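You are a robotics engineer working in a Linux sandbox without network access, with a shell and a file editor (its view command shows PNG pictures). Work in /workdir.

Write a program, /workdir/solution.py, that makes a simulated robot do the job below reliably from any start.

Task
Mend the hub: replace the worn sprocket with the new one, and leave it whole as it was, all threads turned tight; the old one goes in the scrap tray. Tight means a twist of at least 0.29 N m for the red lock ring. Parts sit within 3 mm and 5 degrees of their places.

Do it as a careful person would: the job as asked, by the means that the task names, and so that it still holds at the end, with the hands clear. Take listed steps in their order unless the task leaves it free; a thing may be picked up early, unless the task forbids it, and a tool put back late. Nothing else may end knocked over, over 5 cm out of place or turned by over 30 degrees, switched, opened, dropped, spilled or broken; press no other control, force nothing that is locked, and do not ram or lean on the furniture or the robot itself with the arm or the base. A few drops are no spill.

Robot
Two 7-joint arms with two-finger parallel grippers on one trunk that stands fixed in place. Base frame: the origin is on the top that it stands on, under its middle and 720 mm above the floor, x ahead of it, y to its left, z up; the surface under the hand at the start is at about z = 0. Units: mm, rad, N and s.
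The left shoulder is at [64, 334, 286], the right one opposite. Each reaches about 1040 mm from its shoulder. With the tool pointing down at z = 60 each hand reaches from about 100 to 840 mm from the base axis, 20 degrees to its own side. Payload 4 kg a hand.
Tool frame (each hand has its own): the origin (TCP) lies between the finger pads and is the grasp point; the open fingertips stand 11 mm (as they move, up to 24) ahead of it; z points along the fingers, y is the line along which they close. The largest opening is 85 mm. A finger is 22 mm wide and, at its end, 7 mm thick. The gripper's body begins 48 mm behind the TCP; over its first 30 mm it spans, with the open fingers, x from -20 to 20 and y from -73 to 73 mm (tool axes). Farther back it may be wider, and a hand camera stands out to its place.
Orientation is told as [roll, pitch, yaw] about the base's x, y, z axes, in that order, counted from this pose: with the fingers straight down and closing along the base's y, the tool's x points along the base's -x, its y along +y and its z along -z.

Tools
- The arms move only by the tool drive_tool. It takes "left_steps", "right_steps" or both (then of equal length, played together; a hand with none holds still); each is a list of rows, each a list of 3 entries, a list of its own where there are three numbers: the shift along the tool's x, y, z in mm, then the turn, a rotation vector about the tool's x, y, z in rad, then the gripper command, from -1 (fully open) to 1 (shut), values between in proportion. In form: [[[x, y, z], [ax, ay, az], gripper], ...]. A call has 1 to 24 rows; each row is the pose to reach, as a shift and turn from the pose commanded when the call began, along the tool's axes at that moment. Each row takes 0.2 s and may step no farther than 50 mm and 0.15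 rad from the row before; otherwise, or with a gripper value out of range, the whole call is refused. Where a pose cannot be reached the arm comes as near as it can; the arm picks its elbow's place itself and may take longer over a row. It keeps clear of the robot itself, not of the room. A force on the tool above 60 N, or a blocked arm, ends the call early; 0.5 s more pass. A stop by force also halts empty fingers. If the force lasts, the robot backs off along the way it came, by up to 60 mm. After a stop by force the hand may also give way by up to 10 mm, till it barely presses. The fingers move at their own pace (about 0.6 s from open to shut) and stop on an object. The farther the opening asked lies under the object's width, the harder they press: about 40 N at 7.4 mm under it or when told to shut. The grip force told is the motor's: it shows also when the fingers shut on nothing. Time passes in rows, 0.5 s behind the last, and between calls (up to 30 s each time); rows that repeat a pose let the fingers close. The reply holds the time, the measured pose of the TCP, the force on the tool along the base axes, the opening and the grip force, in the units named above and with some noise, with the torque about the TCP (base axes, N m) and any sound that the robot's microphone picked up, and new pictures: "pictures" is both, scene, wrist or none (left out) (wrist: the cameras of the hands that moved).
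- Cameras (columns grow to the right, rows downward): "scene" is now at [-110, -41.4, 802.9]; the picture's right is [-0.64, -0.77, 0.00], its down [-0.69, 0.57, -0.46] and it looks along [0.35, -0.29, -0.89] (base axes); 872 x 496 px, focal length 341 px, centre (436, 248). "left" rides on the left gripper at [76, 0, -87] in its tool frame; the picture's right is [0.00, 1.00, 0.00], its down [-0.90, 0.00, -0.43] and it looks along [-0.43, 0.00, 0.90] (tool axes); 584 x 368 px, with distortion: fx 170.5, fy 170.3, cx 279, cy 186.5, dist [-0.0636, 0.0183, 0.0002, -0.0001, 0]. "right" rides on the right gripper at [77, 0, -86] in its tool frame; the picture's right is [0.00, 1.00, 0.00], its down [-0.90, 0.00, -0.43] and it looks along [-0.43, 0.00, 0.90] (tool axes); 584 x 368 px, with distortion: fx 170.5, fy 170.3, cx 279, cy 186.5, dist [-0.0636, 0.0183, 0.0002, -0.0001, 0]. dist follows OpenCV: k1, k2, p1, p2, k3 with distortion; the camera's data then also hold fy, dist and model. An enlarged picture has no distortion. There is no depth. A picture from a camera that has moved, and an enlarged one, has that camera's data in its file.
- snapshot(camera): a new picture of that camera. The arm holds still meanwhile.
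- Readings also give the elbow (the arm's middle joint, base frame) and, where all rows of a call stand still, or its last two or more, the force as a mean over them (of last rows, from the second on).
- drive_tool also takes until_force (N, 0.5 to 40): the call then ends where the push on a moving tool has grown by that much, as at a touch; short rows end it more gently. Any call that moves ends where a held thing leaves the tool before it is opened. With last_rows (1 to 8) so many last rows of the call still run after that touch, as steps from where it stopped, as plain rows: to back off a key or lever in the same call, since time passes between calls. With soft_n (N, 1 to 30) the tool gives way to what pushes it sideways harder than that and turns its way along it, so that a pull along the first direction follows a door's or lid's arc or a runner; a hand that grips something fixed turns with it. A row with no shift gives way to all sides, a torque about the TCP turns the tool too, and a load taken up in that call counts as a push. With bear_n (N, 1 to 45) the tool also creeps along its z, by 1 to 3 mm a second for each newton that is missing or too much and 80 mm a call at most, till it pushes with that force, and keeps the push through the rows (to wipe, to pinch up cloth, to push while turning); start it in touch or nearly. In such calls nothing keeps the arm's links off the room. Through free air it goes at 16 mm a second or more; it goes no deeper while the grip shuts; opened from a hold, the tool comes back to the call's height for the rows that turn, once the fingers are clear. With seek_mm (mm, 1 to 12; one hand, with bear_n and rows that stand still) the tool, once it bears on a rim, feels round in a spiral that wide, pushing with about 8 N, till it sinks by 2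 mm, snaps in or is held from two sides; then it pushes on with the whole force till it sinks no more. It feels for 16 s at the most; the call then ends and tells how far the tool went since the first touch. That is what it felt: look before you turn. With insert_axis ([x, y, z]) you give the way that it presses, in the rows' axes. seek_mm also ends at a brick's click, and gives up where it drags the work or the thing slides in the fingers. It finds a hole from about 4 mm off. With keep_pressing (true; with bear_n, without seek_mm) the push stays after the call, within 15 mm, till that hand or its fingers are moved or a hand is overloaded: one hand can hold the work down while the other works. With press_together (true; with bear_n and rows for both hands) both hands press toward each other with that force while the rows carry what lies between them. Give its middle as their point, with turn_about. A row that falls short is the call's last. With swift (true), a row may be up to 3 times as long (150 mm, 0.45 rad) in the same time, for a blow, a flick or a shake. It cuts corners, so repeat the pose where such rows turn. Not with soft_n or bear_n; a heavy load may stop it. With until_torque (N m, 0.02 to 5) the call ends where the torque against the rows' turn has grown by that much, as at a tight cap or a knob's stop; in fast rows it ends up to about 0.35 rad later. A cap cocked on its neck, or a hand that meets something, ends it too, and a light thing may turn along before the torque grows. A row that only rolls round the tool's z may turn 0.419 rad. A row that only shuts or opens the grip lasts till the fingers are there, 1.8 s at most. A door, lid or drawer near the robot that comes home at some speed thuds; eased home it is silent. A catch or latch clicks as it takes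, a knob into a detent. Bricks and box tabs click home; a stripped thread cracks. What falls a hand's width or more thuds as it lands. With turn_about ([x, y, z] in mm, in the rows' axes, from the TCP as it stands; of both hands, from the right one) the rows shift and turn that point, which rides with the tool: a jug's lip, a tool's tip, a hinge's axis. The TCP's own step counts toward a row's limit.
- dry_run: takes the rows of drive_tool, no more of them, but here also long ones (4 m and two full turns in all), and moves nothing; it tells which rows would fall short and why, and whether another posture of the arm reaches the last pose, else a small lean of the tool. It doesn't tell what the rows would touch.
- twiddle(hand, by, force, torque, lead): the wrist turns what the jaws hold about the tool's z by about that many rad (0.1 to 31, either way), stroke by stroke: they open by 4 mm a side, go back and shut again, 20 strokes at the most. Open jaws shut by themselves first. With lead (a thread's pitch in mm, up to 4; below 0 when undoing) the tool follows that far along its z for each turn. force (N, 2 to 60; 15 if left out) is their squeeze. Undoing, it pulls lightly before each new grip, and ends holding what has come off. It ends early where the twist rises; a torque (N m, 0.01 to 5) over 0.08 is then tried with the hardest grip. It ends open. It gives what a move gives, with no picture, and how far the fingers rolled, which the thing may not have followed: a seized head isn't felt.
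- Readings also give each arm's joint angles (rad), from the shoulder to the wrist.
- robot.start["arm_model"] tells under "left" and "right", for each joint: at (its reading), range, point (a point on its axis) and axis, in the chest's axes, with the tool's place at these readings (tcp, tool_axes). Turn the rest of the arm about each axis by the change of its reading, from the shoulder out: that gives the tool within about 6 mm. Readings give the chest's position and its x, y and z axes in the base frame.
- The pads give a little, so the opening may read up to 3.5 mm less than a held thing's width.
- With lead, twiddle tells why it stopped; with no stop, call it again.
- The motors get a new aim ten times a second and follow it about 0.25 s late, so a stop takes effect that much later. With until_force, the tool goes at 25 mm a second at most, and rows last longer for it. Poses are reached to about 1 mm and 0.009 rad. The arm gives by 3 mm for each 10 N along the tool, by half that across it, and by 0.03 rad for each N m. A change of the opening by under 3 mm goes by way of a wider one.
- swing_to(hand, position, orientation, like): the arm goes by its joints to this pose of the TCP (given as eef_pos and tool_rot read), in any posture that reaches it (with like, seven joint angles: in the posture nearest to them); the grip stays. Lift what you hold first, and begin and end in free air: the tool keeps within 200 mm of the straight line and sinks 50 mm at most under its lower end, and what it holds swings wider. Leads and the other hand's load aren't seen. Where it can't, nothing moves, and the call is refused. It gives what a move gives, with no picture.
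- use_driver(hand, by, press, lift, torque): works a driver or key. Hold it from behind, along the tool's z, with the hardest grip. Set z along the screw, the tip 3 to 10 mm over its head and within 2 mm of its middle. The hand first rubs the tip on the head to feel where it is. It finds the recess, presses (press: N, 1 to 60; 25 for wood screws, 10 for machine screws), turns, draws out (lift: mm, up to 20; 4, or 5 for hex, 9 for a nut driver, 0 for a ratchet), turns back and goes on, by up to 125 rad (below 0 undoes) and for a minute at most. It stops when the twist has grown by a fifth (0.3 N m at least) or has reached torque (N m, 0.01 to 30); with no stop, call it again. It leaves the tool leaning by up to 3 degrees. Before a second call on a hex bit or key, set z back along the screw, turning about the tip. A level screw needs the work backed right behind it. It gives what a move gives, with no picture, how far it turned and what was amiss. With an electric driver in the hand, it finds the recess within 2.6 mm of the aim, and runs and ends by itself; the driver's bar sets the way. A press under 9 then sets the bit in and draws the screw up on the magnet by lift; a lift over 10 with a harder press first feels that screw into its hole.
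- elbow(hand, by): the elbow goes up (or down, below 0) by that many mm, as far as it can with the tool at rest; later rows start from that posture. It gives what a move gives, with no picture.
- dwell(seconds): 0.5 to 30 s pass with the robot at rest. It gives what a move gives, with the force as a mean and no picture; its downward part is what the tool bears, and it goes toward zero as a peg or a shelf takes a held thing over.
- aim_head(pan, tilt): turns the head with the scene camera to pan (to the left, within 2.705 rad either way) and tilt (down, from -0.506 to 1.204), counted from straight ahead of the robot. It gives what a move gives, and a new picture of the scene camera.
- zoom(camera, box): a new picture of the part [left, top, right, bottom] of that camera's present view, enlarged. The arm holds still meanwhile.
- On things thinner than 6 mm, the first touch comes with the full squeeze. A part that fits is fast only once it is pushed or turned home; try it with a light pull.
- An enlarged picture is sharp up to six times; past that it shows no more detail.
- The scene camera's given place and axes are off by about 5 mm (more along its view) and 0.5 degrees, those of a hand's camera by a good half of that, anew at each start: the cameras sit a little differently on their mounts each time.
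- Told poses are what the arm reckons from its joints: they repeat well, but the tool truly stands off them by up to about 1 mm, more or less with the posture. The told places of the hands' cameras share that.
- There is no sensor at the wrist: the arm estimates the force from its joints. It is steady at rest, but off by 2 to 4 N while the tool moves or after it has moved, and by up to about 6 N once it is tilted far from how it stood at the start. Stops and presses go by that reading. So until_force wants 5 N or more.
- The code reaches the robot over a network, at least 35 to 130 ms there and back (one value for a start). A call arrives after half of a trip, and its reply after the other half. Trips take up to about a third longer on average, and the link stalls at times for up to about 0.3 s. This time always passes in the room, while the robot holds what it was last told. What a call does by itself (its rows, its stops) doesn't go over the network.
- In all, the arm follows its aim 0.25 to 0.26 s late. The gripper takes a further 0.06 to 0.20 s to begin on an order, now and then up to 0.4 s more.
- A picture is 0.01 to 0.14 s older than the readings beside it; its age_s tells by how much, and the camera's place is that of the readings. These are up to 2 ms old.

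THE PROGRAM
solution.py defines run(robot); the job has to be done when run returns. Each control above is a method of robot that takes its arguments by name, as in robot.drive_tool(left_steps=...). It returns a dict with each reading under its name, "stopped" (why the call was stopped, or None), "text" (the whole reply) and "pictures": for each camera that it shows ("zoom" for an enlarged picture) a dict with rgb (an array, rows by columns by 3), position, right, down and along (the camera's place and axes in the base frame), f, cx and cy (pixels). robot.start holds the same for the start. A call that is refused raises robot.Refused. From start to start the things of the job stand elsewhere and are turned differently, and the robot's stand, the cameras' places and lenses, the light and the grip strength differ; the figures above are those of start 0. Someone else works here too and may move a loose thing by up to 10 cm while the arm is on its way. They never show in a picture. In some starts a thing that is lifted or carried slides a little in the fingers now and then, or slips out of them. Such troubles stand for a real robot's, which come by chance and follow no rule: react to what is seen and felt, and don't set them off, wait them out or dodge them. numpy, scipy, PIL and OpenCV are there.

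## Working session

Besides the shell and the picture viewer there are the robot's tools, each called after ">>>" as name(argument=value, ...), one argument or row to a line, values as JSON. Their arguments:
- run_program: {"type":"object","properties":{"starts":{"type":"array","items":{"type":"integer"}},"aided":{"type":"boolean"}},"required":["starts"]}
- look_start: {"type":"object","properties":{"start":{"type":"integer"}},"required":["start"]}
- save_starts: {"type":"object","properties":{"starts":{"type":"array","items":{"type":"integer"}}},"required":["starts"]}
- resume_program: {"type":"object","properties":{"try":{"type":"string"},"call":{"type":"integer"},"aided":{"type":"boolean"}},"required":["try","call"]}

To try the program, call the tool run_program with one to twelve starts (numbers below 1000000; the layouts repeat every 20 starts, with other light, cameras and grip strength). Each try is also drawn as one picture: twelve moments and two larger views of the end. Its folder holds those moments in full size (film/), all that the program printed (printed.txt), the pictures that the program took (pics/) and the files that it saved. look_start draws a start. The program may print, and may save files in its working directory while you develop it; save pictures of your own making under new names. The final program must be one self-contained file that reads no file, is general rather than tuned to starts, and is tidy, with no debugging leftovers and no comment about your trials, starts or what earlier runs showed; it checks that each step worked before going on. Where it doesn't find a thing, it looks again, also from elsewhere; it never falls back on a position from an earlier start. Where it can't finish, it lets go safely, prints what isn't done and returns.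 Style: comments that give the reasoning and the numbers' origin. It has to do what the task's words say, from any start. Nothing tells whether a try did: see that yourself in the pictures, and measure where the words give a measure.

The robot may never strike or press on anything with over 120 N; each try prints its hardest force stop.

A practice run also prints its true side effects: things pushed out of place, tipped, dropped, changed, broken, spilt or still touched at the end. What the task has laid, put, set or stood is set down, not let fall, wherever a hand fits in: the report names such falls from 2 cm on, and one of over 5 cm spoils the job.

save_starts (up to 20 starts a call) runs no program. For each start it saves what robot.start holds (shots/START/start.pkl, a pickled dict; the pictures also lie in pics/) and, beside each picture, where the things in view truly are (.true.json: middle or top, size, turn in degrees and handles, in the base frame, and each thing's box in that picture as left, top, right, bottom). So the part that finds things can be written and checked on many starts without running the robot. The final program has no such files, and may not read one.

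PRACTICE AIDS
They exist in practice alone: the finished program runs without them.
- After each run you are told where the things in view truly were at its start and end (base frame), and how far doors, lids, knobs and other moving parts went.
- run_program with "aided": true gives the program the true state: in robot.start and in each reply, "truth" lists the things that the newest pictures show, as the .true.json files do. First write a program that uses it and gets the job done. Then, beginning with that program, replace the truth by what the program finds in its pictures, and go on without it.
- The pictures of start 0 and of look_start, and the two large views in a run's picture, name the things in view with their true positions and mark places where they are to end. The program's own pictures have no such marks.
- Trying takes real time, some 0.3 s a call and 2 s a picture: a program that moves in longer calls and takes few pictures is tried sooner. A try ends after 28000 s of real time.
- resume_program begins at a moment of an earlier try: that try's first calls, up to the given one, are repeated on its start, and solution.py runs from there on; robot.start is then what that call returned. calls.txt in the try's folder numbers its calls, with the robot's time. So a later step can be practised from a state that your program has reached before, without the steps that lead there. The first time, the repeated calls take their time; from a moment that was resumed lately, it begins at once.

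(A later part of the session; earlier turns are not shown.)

>>> run_program(
  starts=[800,801,802,803,804,805,806,807,808,809,810,811],
)

```text
start 800: the program ran to its end; ended at 394 s after 232 calls; force stops 0; side effects: none; picture: runs/045_start800/film.png
truly, at the start (base frame, mm): new sprocket middle [184.0, 47.0, 21.0], turned -129.0 degrees; black chain guard middle [260.0, -100.0, 67.0], turned -90.0 degrees; red lock ring middle [260.0, -100.0, 79.0], turned -90.0 degrees; worn sprocket middle [260.0, -100.0, 60.0], turned -90.0 degrees; scrap tray top [290.0, -330.0, 4.0], turned -90.0 degrees; leaflet middle [669.0, -184.0, 133.0], turned -101.0 degrees; scrap tray middle [290.0, -330.0, 13.0], turned -90.0 degrees
truly, at the end (base frame, mm): new sprocket middle [260.0, -100.0, 60.0], turned -150.0 degrees; black chain guard middle [260.0, -100.0, 67.0], turned -90.0 degrees; red lock ring middle [260.0, -100.0, 79.0], turned -27.0 degrees; worn sprocket middle [292.0, -327.0, 6.0], turned -20.0 degrees; scrap tray top [290.0, -330.0, 4.0], turned -90.0 degrees
The hub is mended; its lock ring bore a twist of 0.66 N m.

start 801: the program ran to its end; ended at 422 s after 248 calls; force stops 0; side effects: none; picture: runs/045_start801/film.png
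truly, at the start (base frame, mm): new sprocket middle [789.0, 250.0, 21.0], turned -158.0 degrees; black chain guard middle [600.0, 140.0, 67.0], turned 180.0 degrees; red lock ring middle [600.0, 140.0, 79.0], turned 180.0 degrees; worn sprocket middle [600.0, 140.0, 60.0], turned 180.0 degrees; scrap tray top [370.0, 110.0, 4.0], turned 180.0 degrees; scrap tray middle [370.0, 110.0, 13.0], turned 180.0 degrees; leaflet middle [564.0, -268.0, 133.0], turned -169.0 degrees; sprocket rest middle [789.0, 250.0, 10.0], turned -158.0 degrees
truly, at the end (base frame, mm): new sprocket middle [600.0, 140.0, 60.0], turned -180.0 degrees; black chain guard middle [600.0, 139.0, 67.0], turned 180.0 degrees; red lock ring middle [600.0, 140.0, 79.0], turned -126.0 degrees; worn sprocket middle [370.0, 112.0, 6.0], turned 140.0 degrees; scrap tray top [370.0, 110.0, 4.0], turned 180.0 degrees
The hub is mended; its lock ring bore a twist of 0.75 N m.

start 802: the program ran to its end; ended at 410 s after 240 calls; force stops 0; side effects: none; picture: runs/045_start802/film.png
truly, at the start (base frame, mm): new sprocket middle [190.0, 85.0, 21.0], turned -77.0 degrees; black chain guard middle [210.0, -150.0, 67.0], turned -90.0 degrees; red lock ring middle [210.0, -150.0, 79.0], turned -90.0 degrees; worn sprocket middle [210.0, -150.0, 60.0], turned -90.0 degrees; scrap tray top [240.0, -380.0, 4.0], turned -90.0 degrees; leaflet middle [598.0, -260.0, 133.0], turned -74.0 degrees; scrap tray middle [240.0, -380.0, 13.0], turned -90.0 degrees
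truly, at the end (base frame, mm): new sprocket middle [210.0, -150.0, 60.0], turned -90.0 degrees; black chain guard middle [210.0, -150.0, 67.0], turned -90.0 degrees; red lock ring middle [210.0, -150.0, 79.0], turned -38.0 degrees; worn sprocket middle [240.0, -379.0, 6.0], turned 0.0 degrees; scrap tray top [240.0, -380.0, 4.0], turned -90.0 degrees
The hub is mended; its lock ring bore a twist of 0.73 N m.

start 803: the program ran to its end; ended at 436 s after 257 calls; force stops 0; side effects: none; picture: runs/045_start803/film.png
truly, at the start (base frame, mm): new sprocket middle [341.0, 149.0, 21.0], turned -63.0 degrees; black chain guard middle [210.0, 50.0, 67.0], turned -90.0 degrees; red lock ring middle [210.0, 50.0, 79.0], turned -90.0 degrees; worn sprocket middle [210.0, 50.0, 60.0], turned -90.0 degrees; scrap tray top [240.0, -180.0, 4.0], turned -90.0 degrees; leaflet middle [616.0, -10.0, 133.0], turned -77.0 degrees; sprocket rest middle [341.0, 149.0, 10.0], turned -63.0 degrees; scrap tray middle [240.0, -180.0, 13.0], turned -90.0 degrees
truly, at the end (base frame, mm): new sprocket middle [210.0, 50.0, 60.0], turned -90.0 degrees; black chain guard middle [210.0, 50.0, 67.0], turned -90.0 degrees; red lock ring middle [210.0, 50.0, 79.0], turned -32.0 degrees; worn sprocket middle [241.0, -182.0, 6.0], turned -80.0 degrees; scrap tray top [240.0, -180.0, 4.0], turned -90.0 degrees
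Trying again: stopped in row 9 (right hand): the held thing left the tool; the commanded pose is now the measured one.
The hub is mended; its lock ring bore a twist of 0.69 N m.

start 804: the program ran to its end; ended at 510 s after 276 calls; force stops 0; side effects: none; picture: runs/045_start804/film.png
truly, at the start (base frame, mm): new sprocket middle [347.0, 142.0, 21.0], turned -93.0 degrees; black chain guard middle [260.0, 0.0, 67.0], turned -90.0 degrees; red lock ring middle [260.0, 0.0, 79.0], turned -90.0 degrees; worn sprocket middle [260.0, 0.0, 60.0], turned -90.0 degrees; scrap tray top [290.0, -230.0, 4.0], turned -90.0 degrees; leaflet middle [552.0, 122.0, 133.0], turned -93.0 degrees; sprocket rest middle [347.0, 142.0, 10.0], turned -93.0 degrees; scrap tray middle [290.0, -230.0, 13.0], turned -90.0 degrees
truly, at the end (base frame, mm): new sprocket middle [260.0, 0.0, 60.0], turned -90.0 degrees; black chain guard middle [260.0, 0.0, 67.0], turned -90.0 degrees; red lock ring middle [260.0, 0.0, 79.0], turned -34.0 degrees; worn sprocket middle [288.0, -228.0, 6.0], turned -140.0 degrees; scrap tray top [290.0, -230.0, 4.0], turned -90.0 degrees
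Trying again: stopped in row 15 (left hand): the held thing left the tool; the commanded pose is now the measured one.
The hub is mended; its lock ring bore a twist of 0.69 N m.

start 805: the program ran to its end; ended at 456 s after 255 calls; force stops 0; side effects: none; picture: runs/045_start805/film.png
truly, at the start (base frame, mm): new sprocket middle [374.0, 547.0, 21.0], turned -156.0 degrees; black chain guard middle [290.0, 347.0, 67.0], turned -135.0 degrees; red lock ring middle [290.0, 347.0, 79.0], turned -135.0 degrees; worn sprocket middle [290.0, 347.0, 60.0], turned -135.0 degrees; scrap tray top [148.0, 163.0, 4.0], turned -135.0 degrees; leaflet middle [539.0, 255.0, 133.0], turned -134.0 degrees; sprocket rest middle [374.0, 547.0, 10.0], turned -156.0 degrees; scrap tray middle [148.0, 163.0, 13.0], turned -135.0 degrees
truly, at the end (base frame, mm): new sprocket middle [290.0, 346.0, 60.0], turned 165.0 degrees; black chain guard middle [290.0, 347.0, 67.0], turned -135.0 degrees; red lock ring middle [290.0, 347.0, 79.0], turned -69.0 degrees; worn sprocket middle [149.0, 161.0, 6.0], turned -100.0 degrees; scrap tray top [148.0, 163.0, 4.0], turned -135.0 degrees
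The hub is mended; its lock ring bore a twist of 0.70 N m.

start 806: the program ran to its end; ended at 415 s after 239 calls; force stops 0; side effects: none; picture: runs/045_start806/film.png
truly, at the start (base frame, mm): new sprocket middle [842.0, 30.0, 21.0], turned 164.0 degrees; black chain guard middle [600.0, 140.0, 67.0], turned 180.0 degrees; red lock ring middle [600.0, 140.0, 79.0], turned 180.0 degrees; worn sprocket middle [600.0, 140.0, 60.0], turned 180.0 degrees; scrap tray top [370.0, 110.0, 4.0], turned 180.0 degrees; scrap tray middle [370.0, 110.0, 13.0], turned 180.0 degrees; leaflet middle [680.0, -265.0, 133.0], turned -169.0 degrees
truly, at the end (base frame, mm): new sprocket middle [600.0, 139.0, 60.0], turned 180.0 degrees; black chain guard middle [600.0, 140.0, 67.0], turned 180.0 degrees; red lock ring middle [600.0, 140.0, 79.0], turned -125.0 degrees; worn sprocket middle [367.0, 107.0, 6.0], turned 160.0 degrees; scrap tray top [370.0, 110.0, 4.0], turned 180.0 degrees
The hub is mended; its lock ring bore a twist of 0.69 N m.

start 807: the program ran to its end; ended at 389 s after 240 calls; force stops 0; side effects: none; picture: runs/045_start807/film.png
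truly, at the start (base frame, mm): new sprocket middle [729.0, 106.0, 21.0], turned 160.0 degrees; black chain guard middle [500.0, 90.0, 67.0], turned 180.0 degrees; red lock ring middle [500.0, 90.0, 79.0], turned 180.0 degrees; worn sprocket middle [500.0, 90.0, 60.0], turned 180.0 degrees; scrap tray top [270.0, 60.0, 4.0], turned 180.0 degrees; leaflet middle [548.0, -189.0, 133.0], turned -169.0 degrees; scrap tray middle [270.0, 60.0, 13.0], turned 180.0 degrees
truly, at the end (base frame, mm): new sprocket middle [500.0, 90.0, 60.0], turned 120.0 degrees; black chain guard middle [500.0, 90.0, 67.0], turned 180.0 degrees; red lock ring middle [500.0, 90.0, 79.0], turned -129.0 degrees; worn sprocket middle [273.0, 61.0, 6.0], turned 160.0 degrees; scrap tray top [270.0, 60.0, 4.0], turned 180.0 degrees
The hub is mended; its lock ring bore a twist of 0.80 N m.

start 808: the program ran to its end; ended at 385 s after 229 calls; force stops 0; side effects: none; picture: runs/045_start808/film.png
truly, at the start (base frame, mm): new sprocket middle [182.0, 92.0, 21.0], turned -115.0 degrees; black chain guard middle [260.0, -100.0, 67.0], turned -90.0 degrees; red lock ring middle [260.0, -100.0, 79.0], turned -90.0 degrees; worn sprocket middle [260.0, -100.0, 60.0], turned -90.0 degrees; scrap tray top [290.0, -330.0, 4.0], turned -90.0 degrees; scrap tray middle [290.0, -330.0, 13.0], turned -90.0 degrees; leaflet middle [648.0, -177.0, 133.0], turned -96.0 degrees
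truly, at the end (base frame, mm): new sprocket middle [260.0, -100.0, 60.0], turned -90.0 degrees; black chain guard middle [260.0, -100.0, 67.0], turned -90.0 degrees; red lock ring middle [260.0, -100.0, 79.0], turned -23.0 degrees; worn sprocket middle [293.0, -327.0, 6.0], turned -20.0 degrees; scrap tray top [290.0, -330.0, 4.0], turned -90.0 degrees
The hub is mended; its lock ring bore a twist of 0.70 N m.

start 809: the program ran to its end; ended at 413 s after 235 calls; force stops 0; side effects: none; picture: runs/045_start809/film.png
truly, at the start (base frame, mm): new sprocket middle [692.0, 169.0, 21.0], turned -143.0 degrees; black chain guard middle [550.0, 90.0, 67.0], turned -180.0 degrees; red lock ring middle [550.0, 90.0, 79.0], turned -180.0 degrees; worn sprocket middle [550.0, 90.0, 60.0], turned -180.0 degrees; scrap tray top [320.0, 60.0, 4.0], turned -180.0 degrees; leaflet middle [558.0, -236.0, 133.0], turned -167.0 degrees; scrap tray middle [320.0, 60.0, 13.0], turned -180.0 degrees; sprocket rest middle [692.0, 169.0, 10.0], turned -143.0 degrees
truly, at the end (base frame, mm): new sprocket middle [550.0, 90.0, 60.0], turned -120.0 degrees; black chain guard middle [550.0, 90.0, 67.0], turned 180.0 degrees; red lock ring middle [550.0, 90.0, 79.0], turned -123.0 degrees; worn sprocket middle [319.0, 56.0, 6.0], turned 161.0 degrees; scrap tray top [320.0, 60.0, 4.0], turned -180.0 degrees
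The hub is mended; its lock ring bore a twist of 0.67 N m.

start 810: the program ran to its end; ended at 451 s after 263 calls; force stops 0; side effects: none; picture: runs/045_start810/film.png
truly, at the start (base frame, mm): new sprocket middle [801.0, 177.0, 21.0], turned 148.0 degrees; black chain guard middle [550.0, 140.0, 67.0], turned -180.0 degrees; red lock ring middle [550.0, 140.0, 79.0], turned -180.0 degrees; worn sprocket middle [550.0, 140.0, 60.0], turned -180.0 degrees; scrap tray top [320.0, 110.0, 4.0], turned -180.0 degrees; scrap tray middle [320.0, 110.0, 13.0], turned -180.0 degrees; leaflet middle [677.0, -246.0, 133.0], turned 161.0 degrees
truly, at the end (base frame, mm): new sprocket middle [550.0, 140.0, 60.0], turned 180.0 degrees; black chain guard middle [550.0, 140.0, 67.0], turned 180.0 degrees; red lock ring middle [550.0, 140.0, 79.0], turned -130.0 degrees; worn sprocket middle [321.0, 114.0, 6.0], turned 180.0 degrees; scrap tray top [320.0, 110.0, 4.0], turned 180.0 degrees
Trying again: stopped in row 9 (left hand): the held thing left the tool; the commanded pose is now the measured one.
The hub is mended; its lock ring bore a twist of 0.76 N m.

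start 811: the program ran to its end; ended at 454 s after 257 calls; force stops 0; side effects: none; picture: runs/045_start811/film.png
truly, at the start (base frame, mm): new sprocket middle [773.0, 43.0, 21.0], turned -151.0 degrees; black chain guard middle [600.0, 90.0, 67.0], turned 180.0 degrees; red lock ring middle [600.0, 90.0, 79.0], turned 180.0 degrees; worn sprocket middle [600.0, 90.0, 60.0], turned 180.0 degrees; scrap tray top [370.0, 60.0, 4.0], turned 180.0 degrees; leaflet middle [556.0, -303.0, 133.0], turned -172.0 degrees; scrap tray middle [370.0, 60.0, 13.0], turned 180.0 degrees
truly, at the end (base frame, mm): new sprocket middle [600.0, 90.0, 60.0], turned -120.0 degrees; black chain guard middle [600.0, 89.0, 67.0], turned 180.0 degrees; red lock ring middle [600.0, 90.0, 79.0], turned -123.0 degrees; worn sprocket middle [368.0, 56.0, 6.0], turned 140.0 degrees; scrap tray top [370.0, 60.0, 4.0], turned 180.0 degrees
Trying again: stopped in row 11 (left hand): the held thing left the tool; the commanded pose is now the measured one.
The hub is mended; its lock ring bore a twist of 0.78 N m.
```

```bash
cd /workdir; cmp solution.py dev/final_v8.py && echo same; wc -l solution.py; ls runs | tail -15; grep -n -i -E "truth|open\(|pickle|imwrite|start [0-9]|trial|debug" solution.py | head
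```

```text
same
1396 solution.py
044_start713
044_start715
044_start719
045_start800
045_start801
045_start802
045_start803
045_start804
045_start805
045_start806
045_start807
045_start808
045_start809
045_start810
045_start811
```

>>> run_program(
  starts=[812,813,814,815,816,817,818,819,824,825,838,845],
)

```text
start 812: the program ran to its end; ended at 416 s after 247 calls; force stops 0; side effects: none; picture: runs/046_start812/film.png
truly, at the start (base frame, mm): new sprocket middle [162.0, 81.0, 21.0], turned -104.0 degrees; black chain guard middle [210.0, -150.0, 67.0], turned -90.0 degrees; red lock ring middle [210.0, -150.0, 79.0], turned -90.0 degrees; worn sprocket middle [210.0, -150.0, 60.0], turned -90.0 degrees; scrap tray top [240.0, -380.0, 4.0], turned -90.0 degrees; leaflet middle [532.0, -246.0, 133.0], turned -97.0 degrees; scrap tray middle [240.0, -380.0, 13.0], turned -90.0 degrees
truly, at the end (base frame, mm): new sprocket middle [210.0, -150.0, 60.0], turned -90.0 degrees; black chain guard middle [210.0, -150.0, 67.0], turned -90.0 degrees; red lock ring middle [210.0, -150.0, 79.0], turned -38.0 degrees; worn sprocket middle [245.0, -378.0, 6.0], turned -100.0 degrees; scrap tray top [240.0, -380.0, 4.0], turned -90.0 degrees
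The hub is mended; its lock ring bore a twist of 0.76 N m.

start 813: the program ran to its end; ended at 395 s after 241 calls; force stops 0; side effects: none; picture: runs/046_start813/film.png
truly, at the start (base frame, mm): new sprocket middle [778.0, 76.0, 21.0], turned -152.0 degrees; black chain guard middle [550.0, 140.0, 67.0], turned 180.0 degrees; red lock ring middle [550.0, 140.0, 79.0], turned 180.0 degrees; worn sprocket middle [550.0, 140.0, 60.0], turned 180.0 degrees; scrap tray top [320.0, 110.0, 4.0], turned 180.0 degrees; leaflet middle [650.0, -186.0, 133.0], turned 176.0 degrees; scrap tray middle [320.0, 110.0, 13.0], turned 180.0 degrees
truly, at the end (base frame, mm): new sprocket middle [550.0, 140.0, 60.0], turned 180.0 degrees; black chain guard middle [550.0, 140.0, 67.0], turned -180.0 degrees; red lock ring middle [550.0, 140.0, 79.0], turned -128.0 degrees; worn sprocket middle [322.0, 111.0, 6.0], turned -180.0 degrees; scrap tray top [320.0, 110.0, 4.0], turned 180.0 degrees
The hub is mended; its lock ring bore a twist of 0.71 N m.

start 814: the program ran to its end; ended at 498 s after 301 calls; force stops 0; side effects: none; picture: runs/046_start814/film.png
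truly, at the start (base frame, mm): new sprocket middle [325.0, 97.0, 21.0], turned -64.0 degrees; black chain guard middle [260.0, -100.0, 67.0], turned -90.0 degrees; red lock ring middle [260.0, -100.0, 79.0], turned -90.0 degrees; worn sprocket middle [260.0, -100.0, 60.0], turned -90.0 degrees; scrap tray top [290.0, -330.0, 4.0], turned -90.0 degrees; leaflet middle [595.0, -155.0, 133.0], turned -102.0 degrees; scrap tray middle [290.0, -330.0, 13.0], turned -90.0 degrees; sprocket rest middle [325.0, 97.0, 10.0], turned -64.0 degrees
truly, at the end (base frame, mm): new sprocket middle [260.0, -100.0, 60.0], turned -90.0 degrees; black chain guard middle [260.0, -100.0, 67.0], turned -90.0 degrees; red lock ring middle [260.0, -100.0, 79.0], turned -33.0 degrees; worn sprocket middle [288.0, -329.0, 6.0], turned -100.0 degrees; scrap tray top [290.0, -330.0, 4.0], turned -90.0 degrees
Trying again: stopped in row 12 (left hand): the held thing left the tool; the commanded pose is now the measured one.
Trying again: stopped in row 9 (left hand): the held thing left the tool; the commanded pose is now the measured one.
The hub is mended; its lock ring bore a twist of 0.65 N m.

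start 815: the program ran to its end; ended at 413 s after 244 calls; force stops 0; side effects: none; picture: runs/046_start815/film.png
truly, at the start (base frame, mm): new sprocket middle [332.0, 159.0, 21.0], turned -77.0 degrees; black chain guard middle [260.0, -100.0, 67.0], turned -90.0 degrees; red lock ring middle [260.0, -100.0, 79.0], turned -90.0 degrees; worn sprocket middle [260.0, -100.0, 60.0], turned -90.0 degrees; scrap tray top [290.0, -330.0, 4.0], turned -90.0 degrees; leaflet middle [599.0, -163.0, 133.0], turned -85.0 degrees; sprocket rest middle [332.0, 159.0, 10.0], turned -77.0 degrees; scrap tray middle [290.0, -330.0, 13.0], turned -90.0 degrees
truly, at the end (base frame, mm): new sprocket middle [260.0, -100.0, 60.0], turned -90.0 degrees; black chain guard middle [260.0, -100.0, 67.0], turned -90.0 degrees; red lock ring middle [260.0, -100.0, 79.0], turned -7.0 degrees; worn sprocket middle [293.0, -328.0, 6.0], turned -100.0 degrees; scrap tray top [290.0, -330.0, 4.0], turned -90.0 degrees
The hub is mended; its lock ring bore a twist of 0.67 N m.

start 816: the program ran to its end; ended at 445 s after 242 calls; force stops 0; side effects: none; picture: runs/046_start816/film.png
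truly, at the start (base frame, mm): new sprocket middle [802.0, -28.0, 21.0], turned 164.0 degrees; black chain guard middle [600.0, 90.0, 67.0], turned -180.0 degrees; red lock ring middle [600.0, 90.0, 79.0], turned -180.0 degrees; worn sprocket middle [600.0, 90.0, 60.0], turned -180.0 degrees; scrap tray top [370.0, 60.0, 4.0], turned -180.0 degrees; scrap tray middle [370.0, 60.0, 13.0], turned -180.0 degrees; leaflet middle [704.0, -285.0, 133.0], turned 173.0 degrees
truly, at the end (base frame, mm): new sprocket middle [600.0, 90.0, 60.0], turned -180.0 degrees; black chain guard middle [600.0, 90.0, 67.0], turned 180.0 degrees; red lock ring middle [600.0, 90.0, 79.0], turned -127.0 degrees; worn sprocket middle [367.0, 58.0, 6.0], turned 160.0 degrees; scrap tray top [370.0, 60.0, 4.0], turned -180.0 degrees
The hub is mended; its lock ring bore a twist of 0.66 N m.

start 817: the program ran to its end; ended at 451 s after 280 calls; force stops 0; side effects: none; picture: runs/046_start817/film.png
truly, at the start (base frame, mm): new sprocket middle [744.0, 194.0, 21.0], turned -148.0 degrees; black chain guard middle [600.0, 140.0, 67.0], turned 180.0 degrees; red lock ring middle [600.0, 140.0, 79.0], turned 180.0 degrees; worn sprocket middle [600.0, 140.0, 60.0], turned 180.0 degrees; scrap tray top [370.0, 110.0, 4.0], turned 180.0 degrees; leaflet middle [711.0, -111.0, 133.0], turned -176.0 degrees; scrap tray middle [370.0, 110.0, 13.0], turned 180.0 degrees; sprocket rest middle [744.0, 194.0, 10.0], turned -148.0 degrees
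truly, at the end (base frame, mm): new sprocket middle [600.0, 140.0, 60.0], turned -180.0 degrees; black chain guard middle [600.0, 140.0, 67.0], turned 180.0 degrees; red lock ring middle [600.0, 140.0, 79.0], turned -131.0 degrees; worn sprocket middle [372.0, 112.0, 6.0], turned -180.0 degrees; scrap tray top [370.0, 110.0, 4.0], turned 180.0 degrees
Trying again: stopped in row 9 (left hand): the held thing left the tool; the commanded pose is now the measured one.
Trying again: stopped in row 10 (left hand): the held thing left the tool; the commanded pose is now the measured one.
The hub is mended; its lock ring bore a twist of 0.74 N m.

start 818: the program ran to its end; ended at 424 s after 260 calls; force stops 0; side effects: none; picture: runs/046_start818/film.png
truly, at the start (base frame, mm): new sprocket middle [147.0, 125.0, 21.0], turned -103.0 degrees; black chain guard middle [210.0, -50.0, 67.0], turned -90.0 degrees; red lock ring middle [210.0, -50.0, 79.0], turned -90.0 degrees; worn sprocket middle [210.0, -50.0, 60.0], turned -90.0 degrees; scrap tray top [240.0, -280.0, 4.0], turned -90.0 degrees; leaflet middle [546.0, -120.0, 133.0], turned -104.0 degrees; scrap tray middle [240.0, -280.0, 13.0], turned -90.0 degrees; sprocket rest middle [147.0, 125.0, 10.0], turned -103.0 degrees
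truly, at the end (base frame, mm): new sprocket middle [210.0, -50.0, 60.0], turned -90.0 degrees; black chain guard middle [210.0, -50.0, 67.0], turned -90.0 degrees; red lock ring middle [210.0, -50.0, 79.0], turned -38.0 degrees; worn sprocket middle [243.0, -278.0, 6.0], turned -60.0 degrees; scrap tray top [240.0, -280.0, 4.0], turned -90.0 degrees
Trying again: stopped in row 9 (left hand): the held thing left the tool; the commanded pose is now the measured one.
Trying again: stopped in row 9 (left hand): the held thing left the tool; the commanded pose is now the measured one.
The hub is mended; its lock ring bore a twist of 0.76 N m.

start 819: the program ran to its end; ended at 428 s after 255 calls; force stops 0; side effects: none; picture: runs/046_start819/film.png
truly, at the start (base frame, mm): new sprocket middle [340.0, 144.0, 21.0], turned -56.0 degrees; black chain guard middle [260.0, -100.0, 67.0], turned -90.0 degrees; red lock ring middle [260.0, -100.0, 79.0], turned -90.0 degrees; worn sprocket middle [260.0, -100.0, 60.0], turned -90.0 degrees; scrap tray top [290.0, -330.0, 4.0], turned -90.0 degrees; scrap tray middle [290.0, -330.0, 13.0], turned -90.0 degrees; leaflet middle [601.0, -212.0, 133.0], turned -94.0 degrees; sprocket rest middle [340.0, 144.0, 10.0], turned -56.0 degrees
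truly, at the end (base frame, mm): new sprocket middle [260.0, -100.0, 60.0], turned -90.0 degrees; black chain guard middle [260.0, -100.0, 67.0], turned -90.0 degrees; red lock ring middle [260.0, -100.0, 79.0], turned -39.0 degrees; worn sprocket middle [290.0, -328.0, 6.0], turned -100.0 degrees; scrap tray top [290.0, -330.0, 4.0], turned -90.0 degrees
Trying again: the chain guard lies elsewhere than it was last seen.
The hub is mended; its lock ring bore a twist of 0.77 N m.

start 824: the program ran to its end; ended at 544 s after 294 calls; force stops 0; side effects: none; picture: runs/046_start824/film.png
truly, at the start (base frame, mm): new sprocket middle [347.0, 142.0, 21.0], turned -93.0 degrees; black chain guard middle [260.0, 0.0, 67.0], turned -90.0 degrees; red lock ring middle [260.0, 0.0, 79.0], turned -90.0 degrees; worn sprocket middle [260.0, 0.0, 60.0], turned -90.0 degrees; scrap tray top [290.0, -230.0, 4.0], turned -90.0 degrees; leaflet middle [552.0, 122.0, 133.0], turned -93.0 degrees; sprocket rest middle [347.0, 142.0, 10.0], turned -93.0 degrees; scrap tray middle [290.0, -230.0, 13.0], turned -90.0 degrees
truly, at the end (base frame, mm): new sprocket middle [260.0, 0.0, 60.0], turned -90.0 degrees; black chain guard middle [260.0, 0.0, 67.0], turned -90.0 degrees; red lock ring middle [260.0, 0.0, 79.0], turned -36.0 degrees; worn sprocket middle [294.0, -227.0, 6.0], turned -60.0 degrees; scrap tray top [290.0, -230.0, 4.0], turned -90.0 degrees
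Trying again: stopped in row 9 (left hand): the held thing left the tool; the commanded pose is now the measured one.
Trying again: the arm falls short of a pose.
The hub is mended; its lock ring bore a twist of 0.71 N m.

start 825: the program ran to its end; ended at 486 s after 261 calls; force stops 0; side effects: none; picture: runs/046_start825/film.png
truly, at the start (base frame, mm): new sprocket middle [374.0, 547.0, 21.0], turned -156.0 degrees; black chain guard middle [290.0, 347.0, 67.0], turned -135.0 degrees; red lock ring middle [290.0, 347.0, 79.0], turned -135.0 degrees; worn sprocket middle [290.0, 347.0, 60.0], turned -135.0 degrees; scrap tray top [148.0, 163.0, 4.0], turned -135.0 degrees; leaflet middle [539.0, 255.0, 133.0], turned -134.0 degrees; scrap tray middle [148.0, 163.0, 13.0], turned -135.0 degrees; sprocket rest middle [374.0, 547.0, 10.0], turned -156.0 degrees
truly, at the end (base frame, mm): new sprocket middle [290.0, 347.0, 60.0], turned 165.0 degrees; black chain guard middle [290.0, 346.0, 67.0], turned -135.0 degrees; red lock ring middle [290.0, 347.0, 79.0], turned -101.0 degrees; worn sprocket middle [149.0, 161.0, 6.0], turned -100.0 degrees; scrap tray top [148.0, 163.0, 4.0], turned -135.0 degrees
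The hub is mended; its lock ring bore a twist of 0.69 N m.

start 838: the program ran to its end; ended at 436 s after 260 calls; force stops 0; side effects: none; picture: runs/046_start838/film.png
truly, at the start (base frame, mm): new sprocket middle [147.0, 125.0, 21.0], turned -103.0 degrees; black chain guard middle [210.0, -50.0, 67.0], turned -90.0 degrees; red lock ring middle [210.0, -50.0, 79.0], turned -90.0 degrees; worn sprocket middle [210.0, -50.0, 60.0], turned -90.0 degrees; scrap tray top [240.0, -280.0, 4.0], turned -90.0 degrees; leaflet middle [546.0, -120.0, 133.0], turned -104.0 degrees; scrap tray middle [240.0, -280.0, 13.0], turned -90.0 degrees
truly, at the end (base frame, mm): new sprocket middle [210.0, -50.0, 60.0], turned -90.0 degrees; black chain guard middle [210.0, -50.0, 67.0], turned -90.0 degrees; red lock ring middle [210.0, -50.0, 79.0], turned -36.0 degrees; worn sprocket middle [245.0, -277.0, 6.0], turned -60.0 degrees; scrap tray top [240.0, -280.0, 4.0], turned -90.0 degrees
The hub is mended; its lock ring bore a twist of 0.55 N m.

start 845: the program ran to its end; ended at 583 s after 310 calls; force stops 0; side effects: none; picture: runs/046_start845/film.png
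truly, at the start (base frame, mm): new sprocket middle [374.0, 547.0, 21.0], turned -156.0 degrees; black chain guard middle [290.0, 346.0, 67.0], turned -135.0 degrees; red lock ring middle [290.0, 346.0, 79.0], turned -135.0 degrees; worn sprocket middle [290.0, 346.0, 60.0], turned -135.0 degrees; scrap tray top [148.0, 163.0, 4.0], turned -135.0 degrees; leaflet middle [539.0, 255.0, 133.0], turned -134.0 degrees; scrap tray middle [148.0, 163.0, 13.0], turned -135.0 degrees; sprocket rest middle [374.0, 547.0, 10.0], turned -156.0 degrees
truly, at the end (base frame, mm): new sprocket middle [290.0, 347.0, 60.0], turned 165.0 degrees; black chain guard middle [290.0, 347.0, 67.0], turned -135.0 degrees; red lock ring middle [290.0, 346.0, 79.0], turned -103.0 degrees; worn sprocket middle [149.0, 160.0, 6.0], turned -100.0 degrees; scrap tray top [148.0, 163.0, 4.0], turned -135.0 degrees
Trying again: stopped in row 8 (left hand): the held thing left the tool; the commanded pose is now the measured one.
Trying again: the lock ring lies elsewhere than it was last seen.
Trying again: stopped in row 8 (left hand): the held thing left the tool; the commanded pose is now the measured one.
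The hub is mended; its lock ring bore a twist of 0.70 N m.
```

View /workdir/runs/046_start845/film.png

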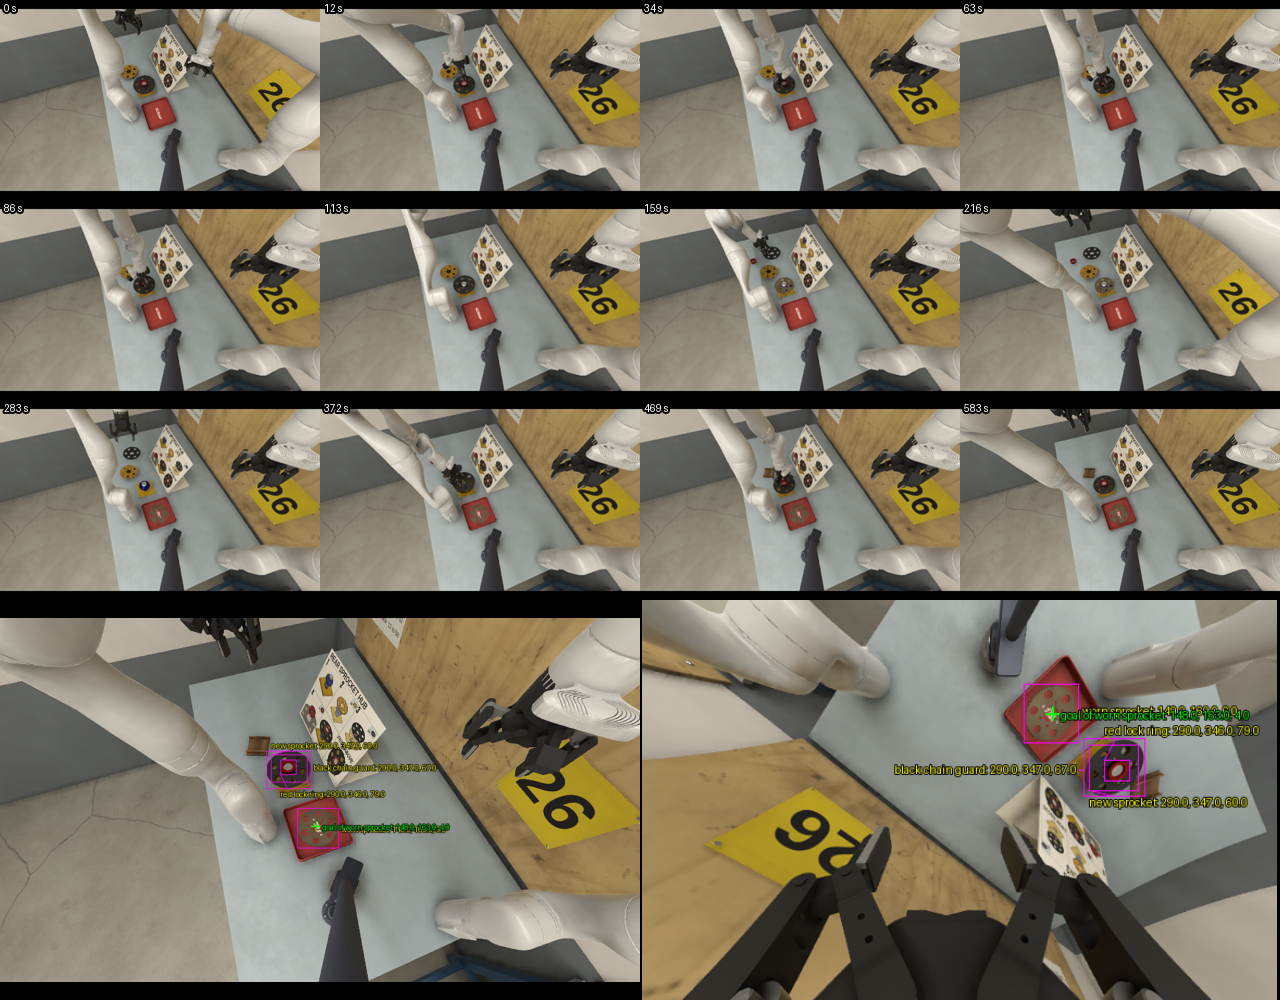

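View /workdir/runs/046_start814/film.png

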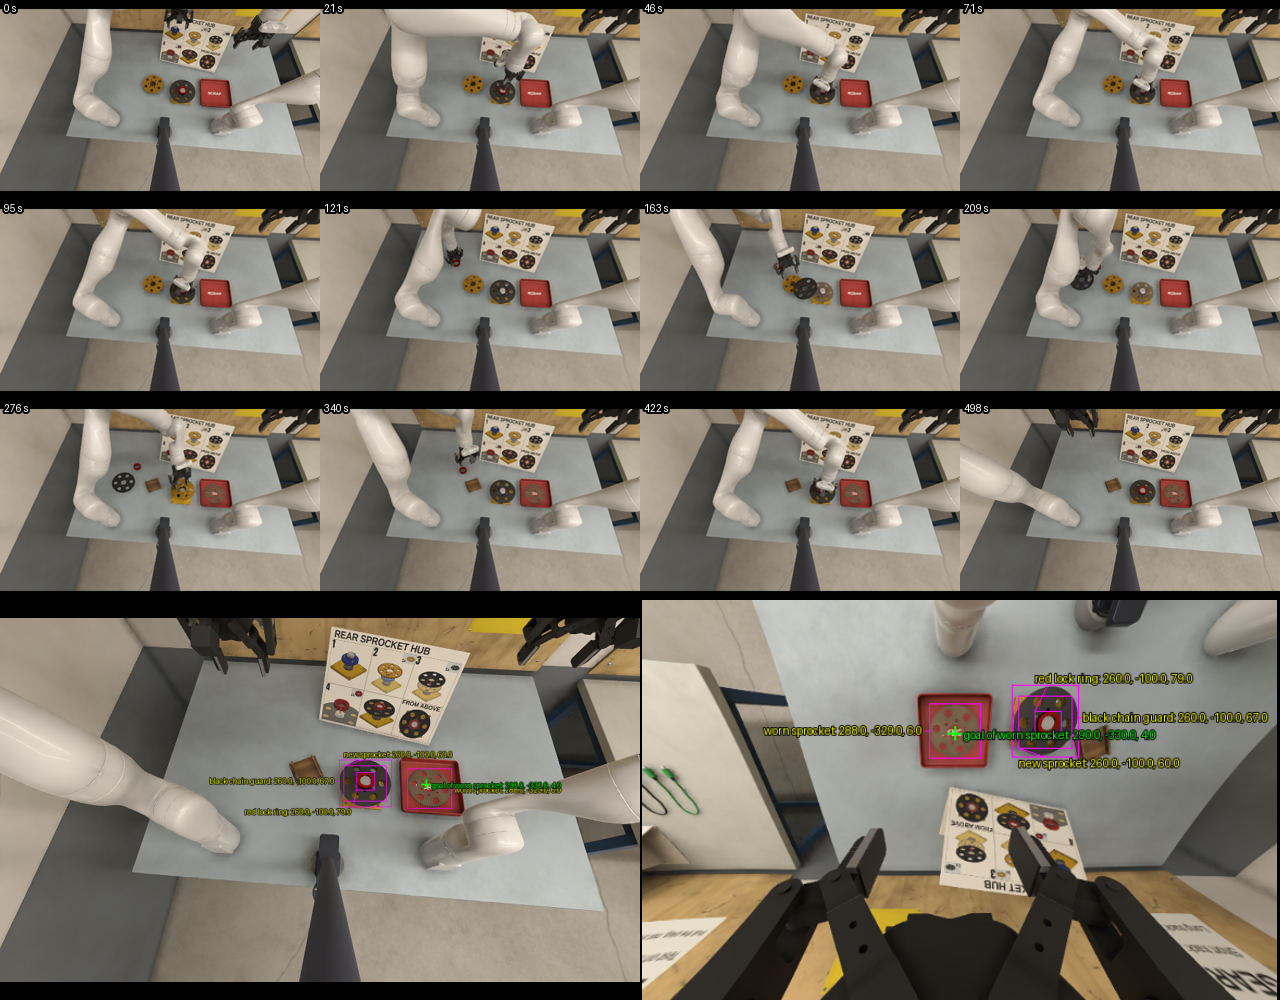

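```bash
cd /workdir; for d in runs/045_* runs/046_*; do echo "$d: slips $(grep -c 'held thing left' $d/printed.txt) retries $(grep -c 'Trying again' $d/printed.txt) | $(tail -1 $d/printed.txt)"; done; ls runs/046_start845; cmp solution.py dev/final_v8.py && echo same
```

```text
runs/045_start800: slips 0 retries 0 | The hub is mended; its lock ring bore a twist of 0.66 N m.
runs/045_start801: slips 0 retries 0 | The hub is mended; its lock ring bore a twist of 0.75 N m.
runs/045_start802: slips 0 retries 0 | The hub is mended; its lock ring bore a twist of 0.73 N m.
runs/045_start803: slips 1 retries 1 | The hub is mended; its lock ring bore a twist of 0.69 N m.
runs/045_start804: slips 1 retries 1 | The hub is mended; its lock ring bore a twist of 0.69 N m.
runs/045_start805: slips 0 retries 0 | The hub is mended; its lock ring bore a twist of 0.70 N m.
runs/045_start806: slips 0 retries 0 | The hub is mended; its lock ring bore a twist of 0.69 N m.
runs/045_start807: slips 0 retries 0 | The hub is mended; its lock ring bore a twist of 0.80 N m.
runs/045_start808: slips 0 retries 0 | The hub is mended; its lock ring bore a twist of 0.70 N m.
runs/045_start809: slips 0 retries 0 | The hub is mended; its lock ring bore a twist of 0.67 N m.
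runs/045_start810: slips 1 retries 1 | The hub is mended; its lock ring bore a twist of 0.76 N m.
runs/045_start811: slips 1 retries 1 | The hub is mended; its lock ring bore a twist of 0.78 N m.
runs/046_start812: slips 0 retries 0 | The hub is mended; its lock ring bore a twist of 0.76 N m.
runs/046_start813: slips 0 retries 0 | The hub is mended; its lock ring bore a twist of 0.71 N m.
runs/046_start814: slips 2 retries 2 | The hub is mended; its lock ring bore a twist of 0.65 N m.
runs/046_start815: slips 0 retries 0 | The hub is mended; its lock ring bore a twist of 0.67 N m.
runs/046_start816: slips 0 retries 0 | The hub is mended; its lock ring bore a twist of 0.66 N m.
runs/046_start817: slips 2 retries 2 | The hub is mended; its lock ring bore a twist of 0.74 N m.
runs/046_start818: slips 2 retries 2 | The hub is mended; its lock ring bore a twist of 0.76 N m.
runs/046_start819: slips 0 retries 1 | The hub is mended; its lock ring bore a twist of 0.77 N m.
runs/046_start824: slips 1 retries 2 | The hub is mended; its lock ring bore a twist of 0.71 N m.
runs/046_start825: slips 0 retries 0 | The hub is mended; its lock ring bore a twist of 0.69 N m.
runs/046_start838: slips 0 retries 0 | The hub is mended; its lock ring bore a twist of 0.55 N m.
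runs/046_start845: slips 2 retries 3 | The hub is mended; its lock ring bore a twist of 0.70 N m.
calls.txt
film
film.png
pics
printed.txt
solution.py
same
```

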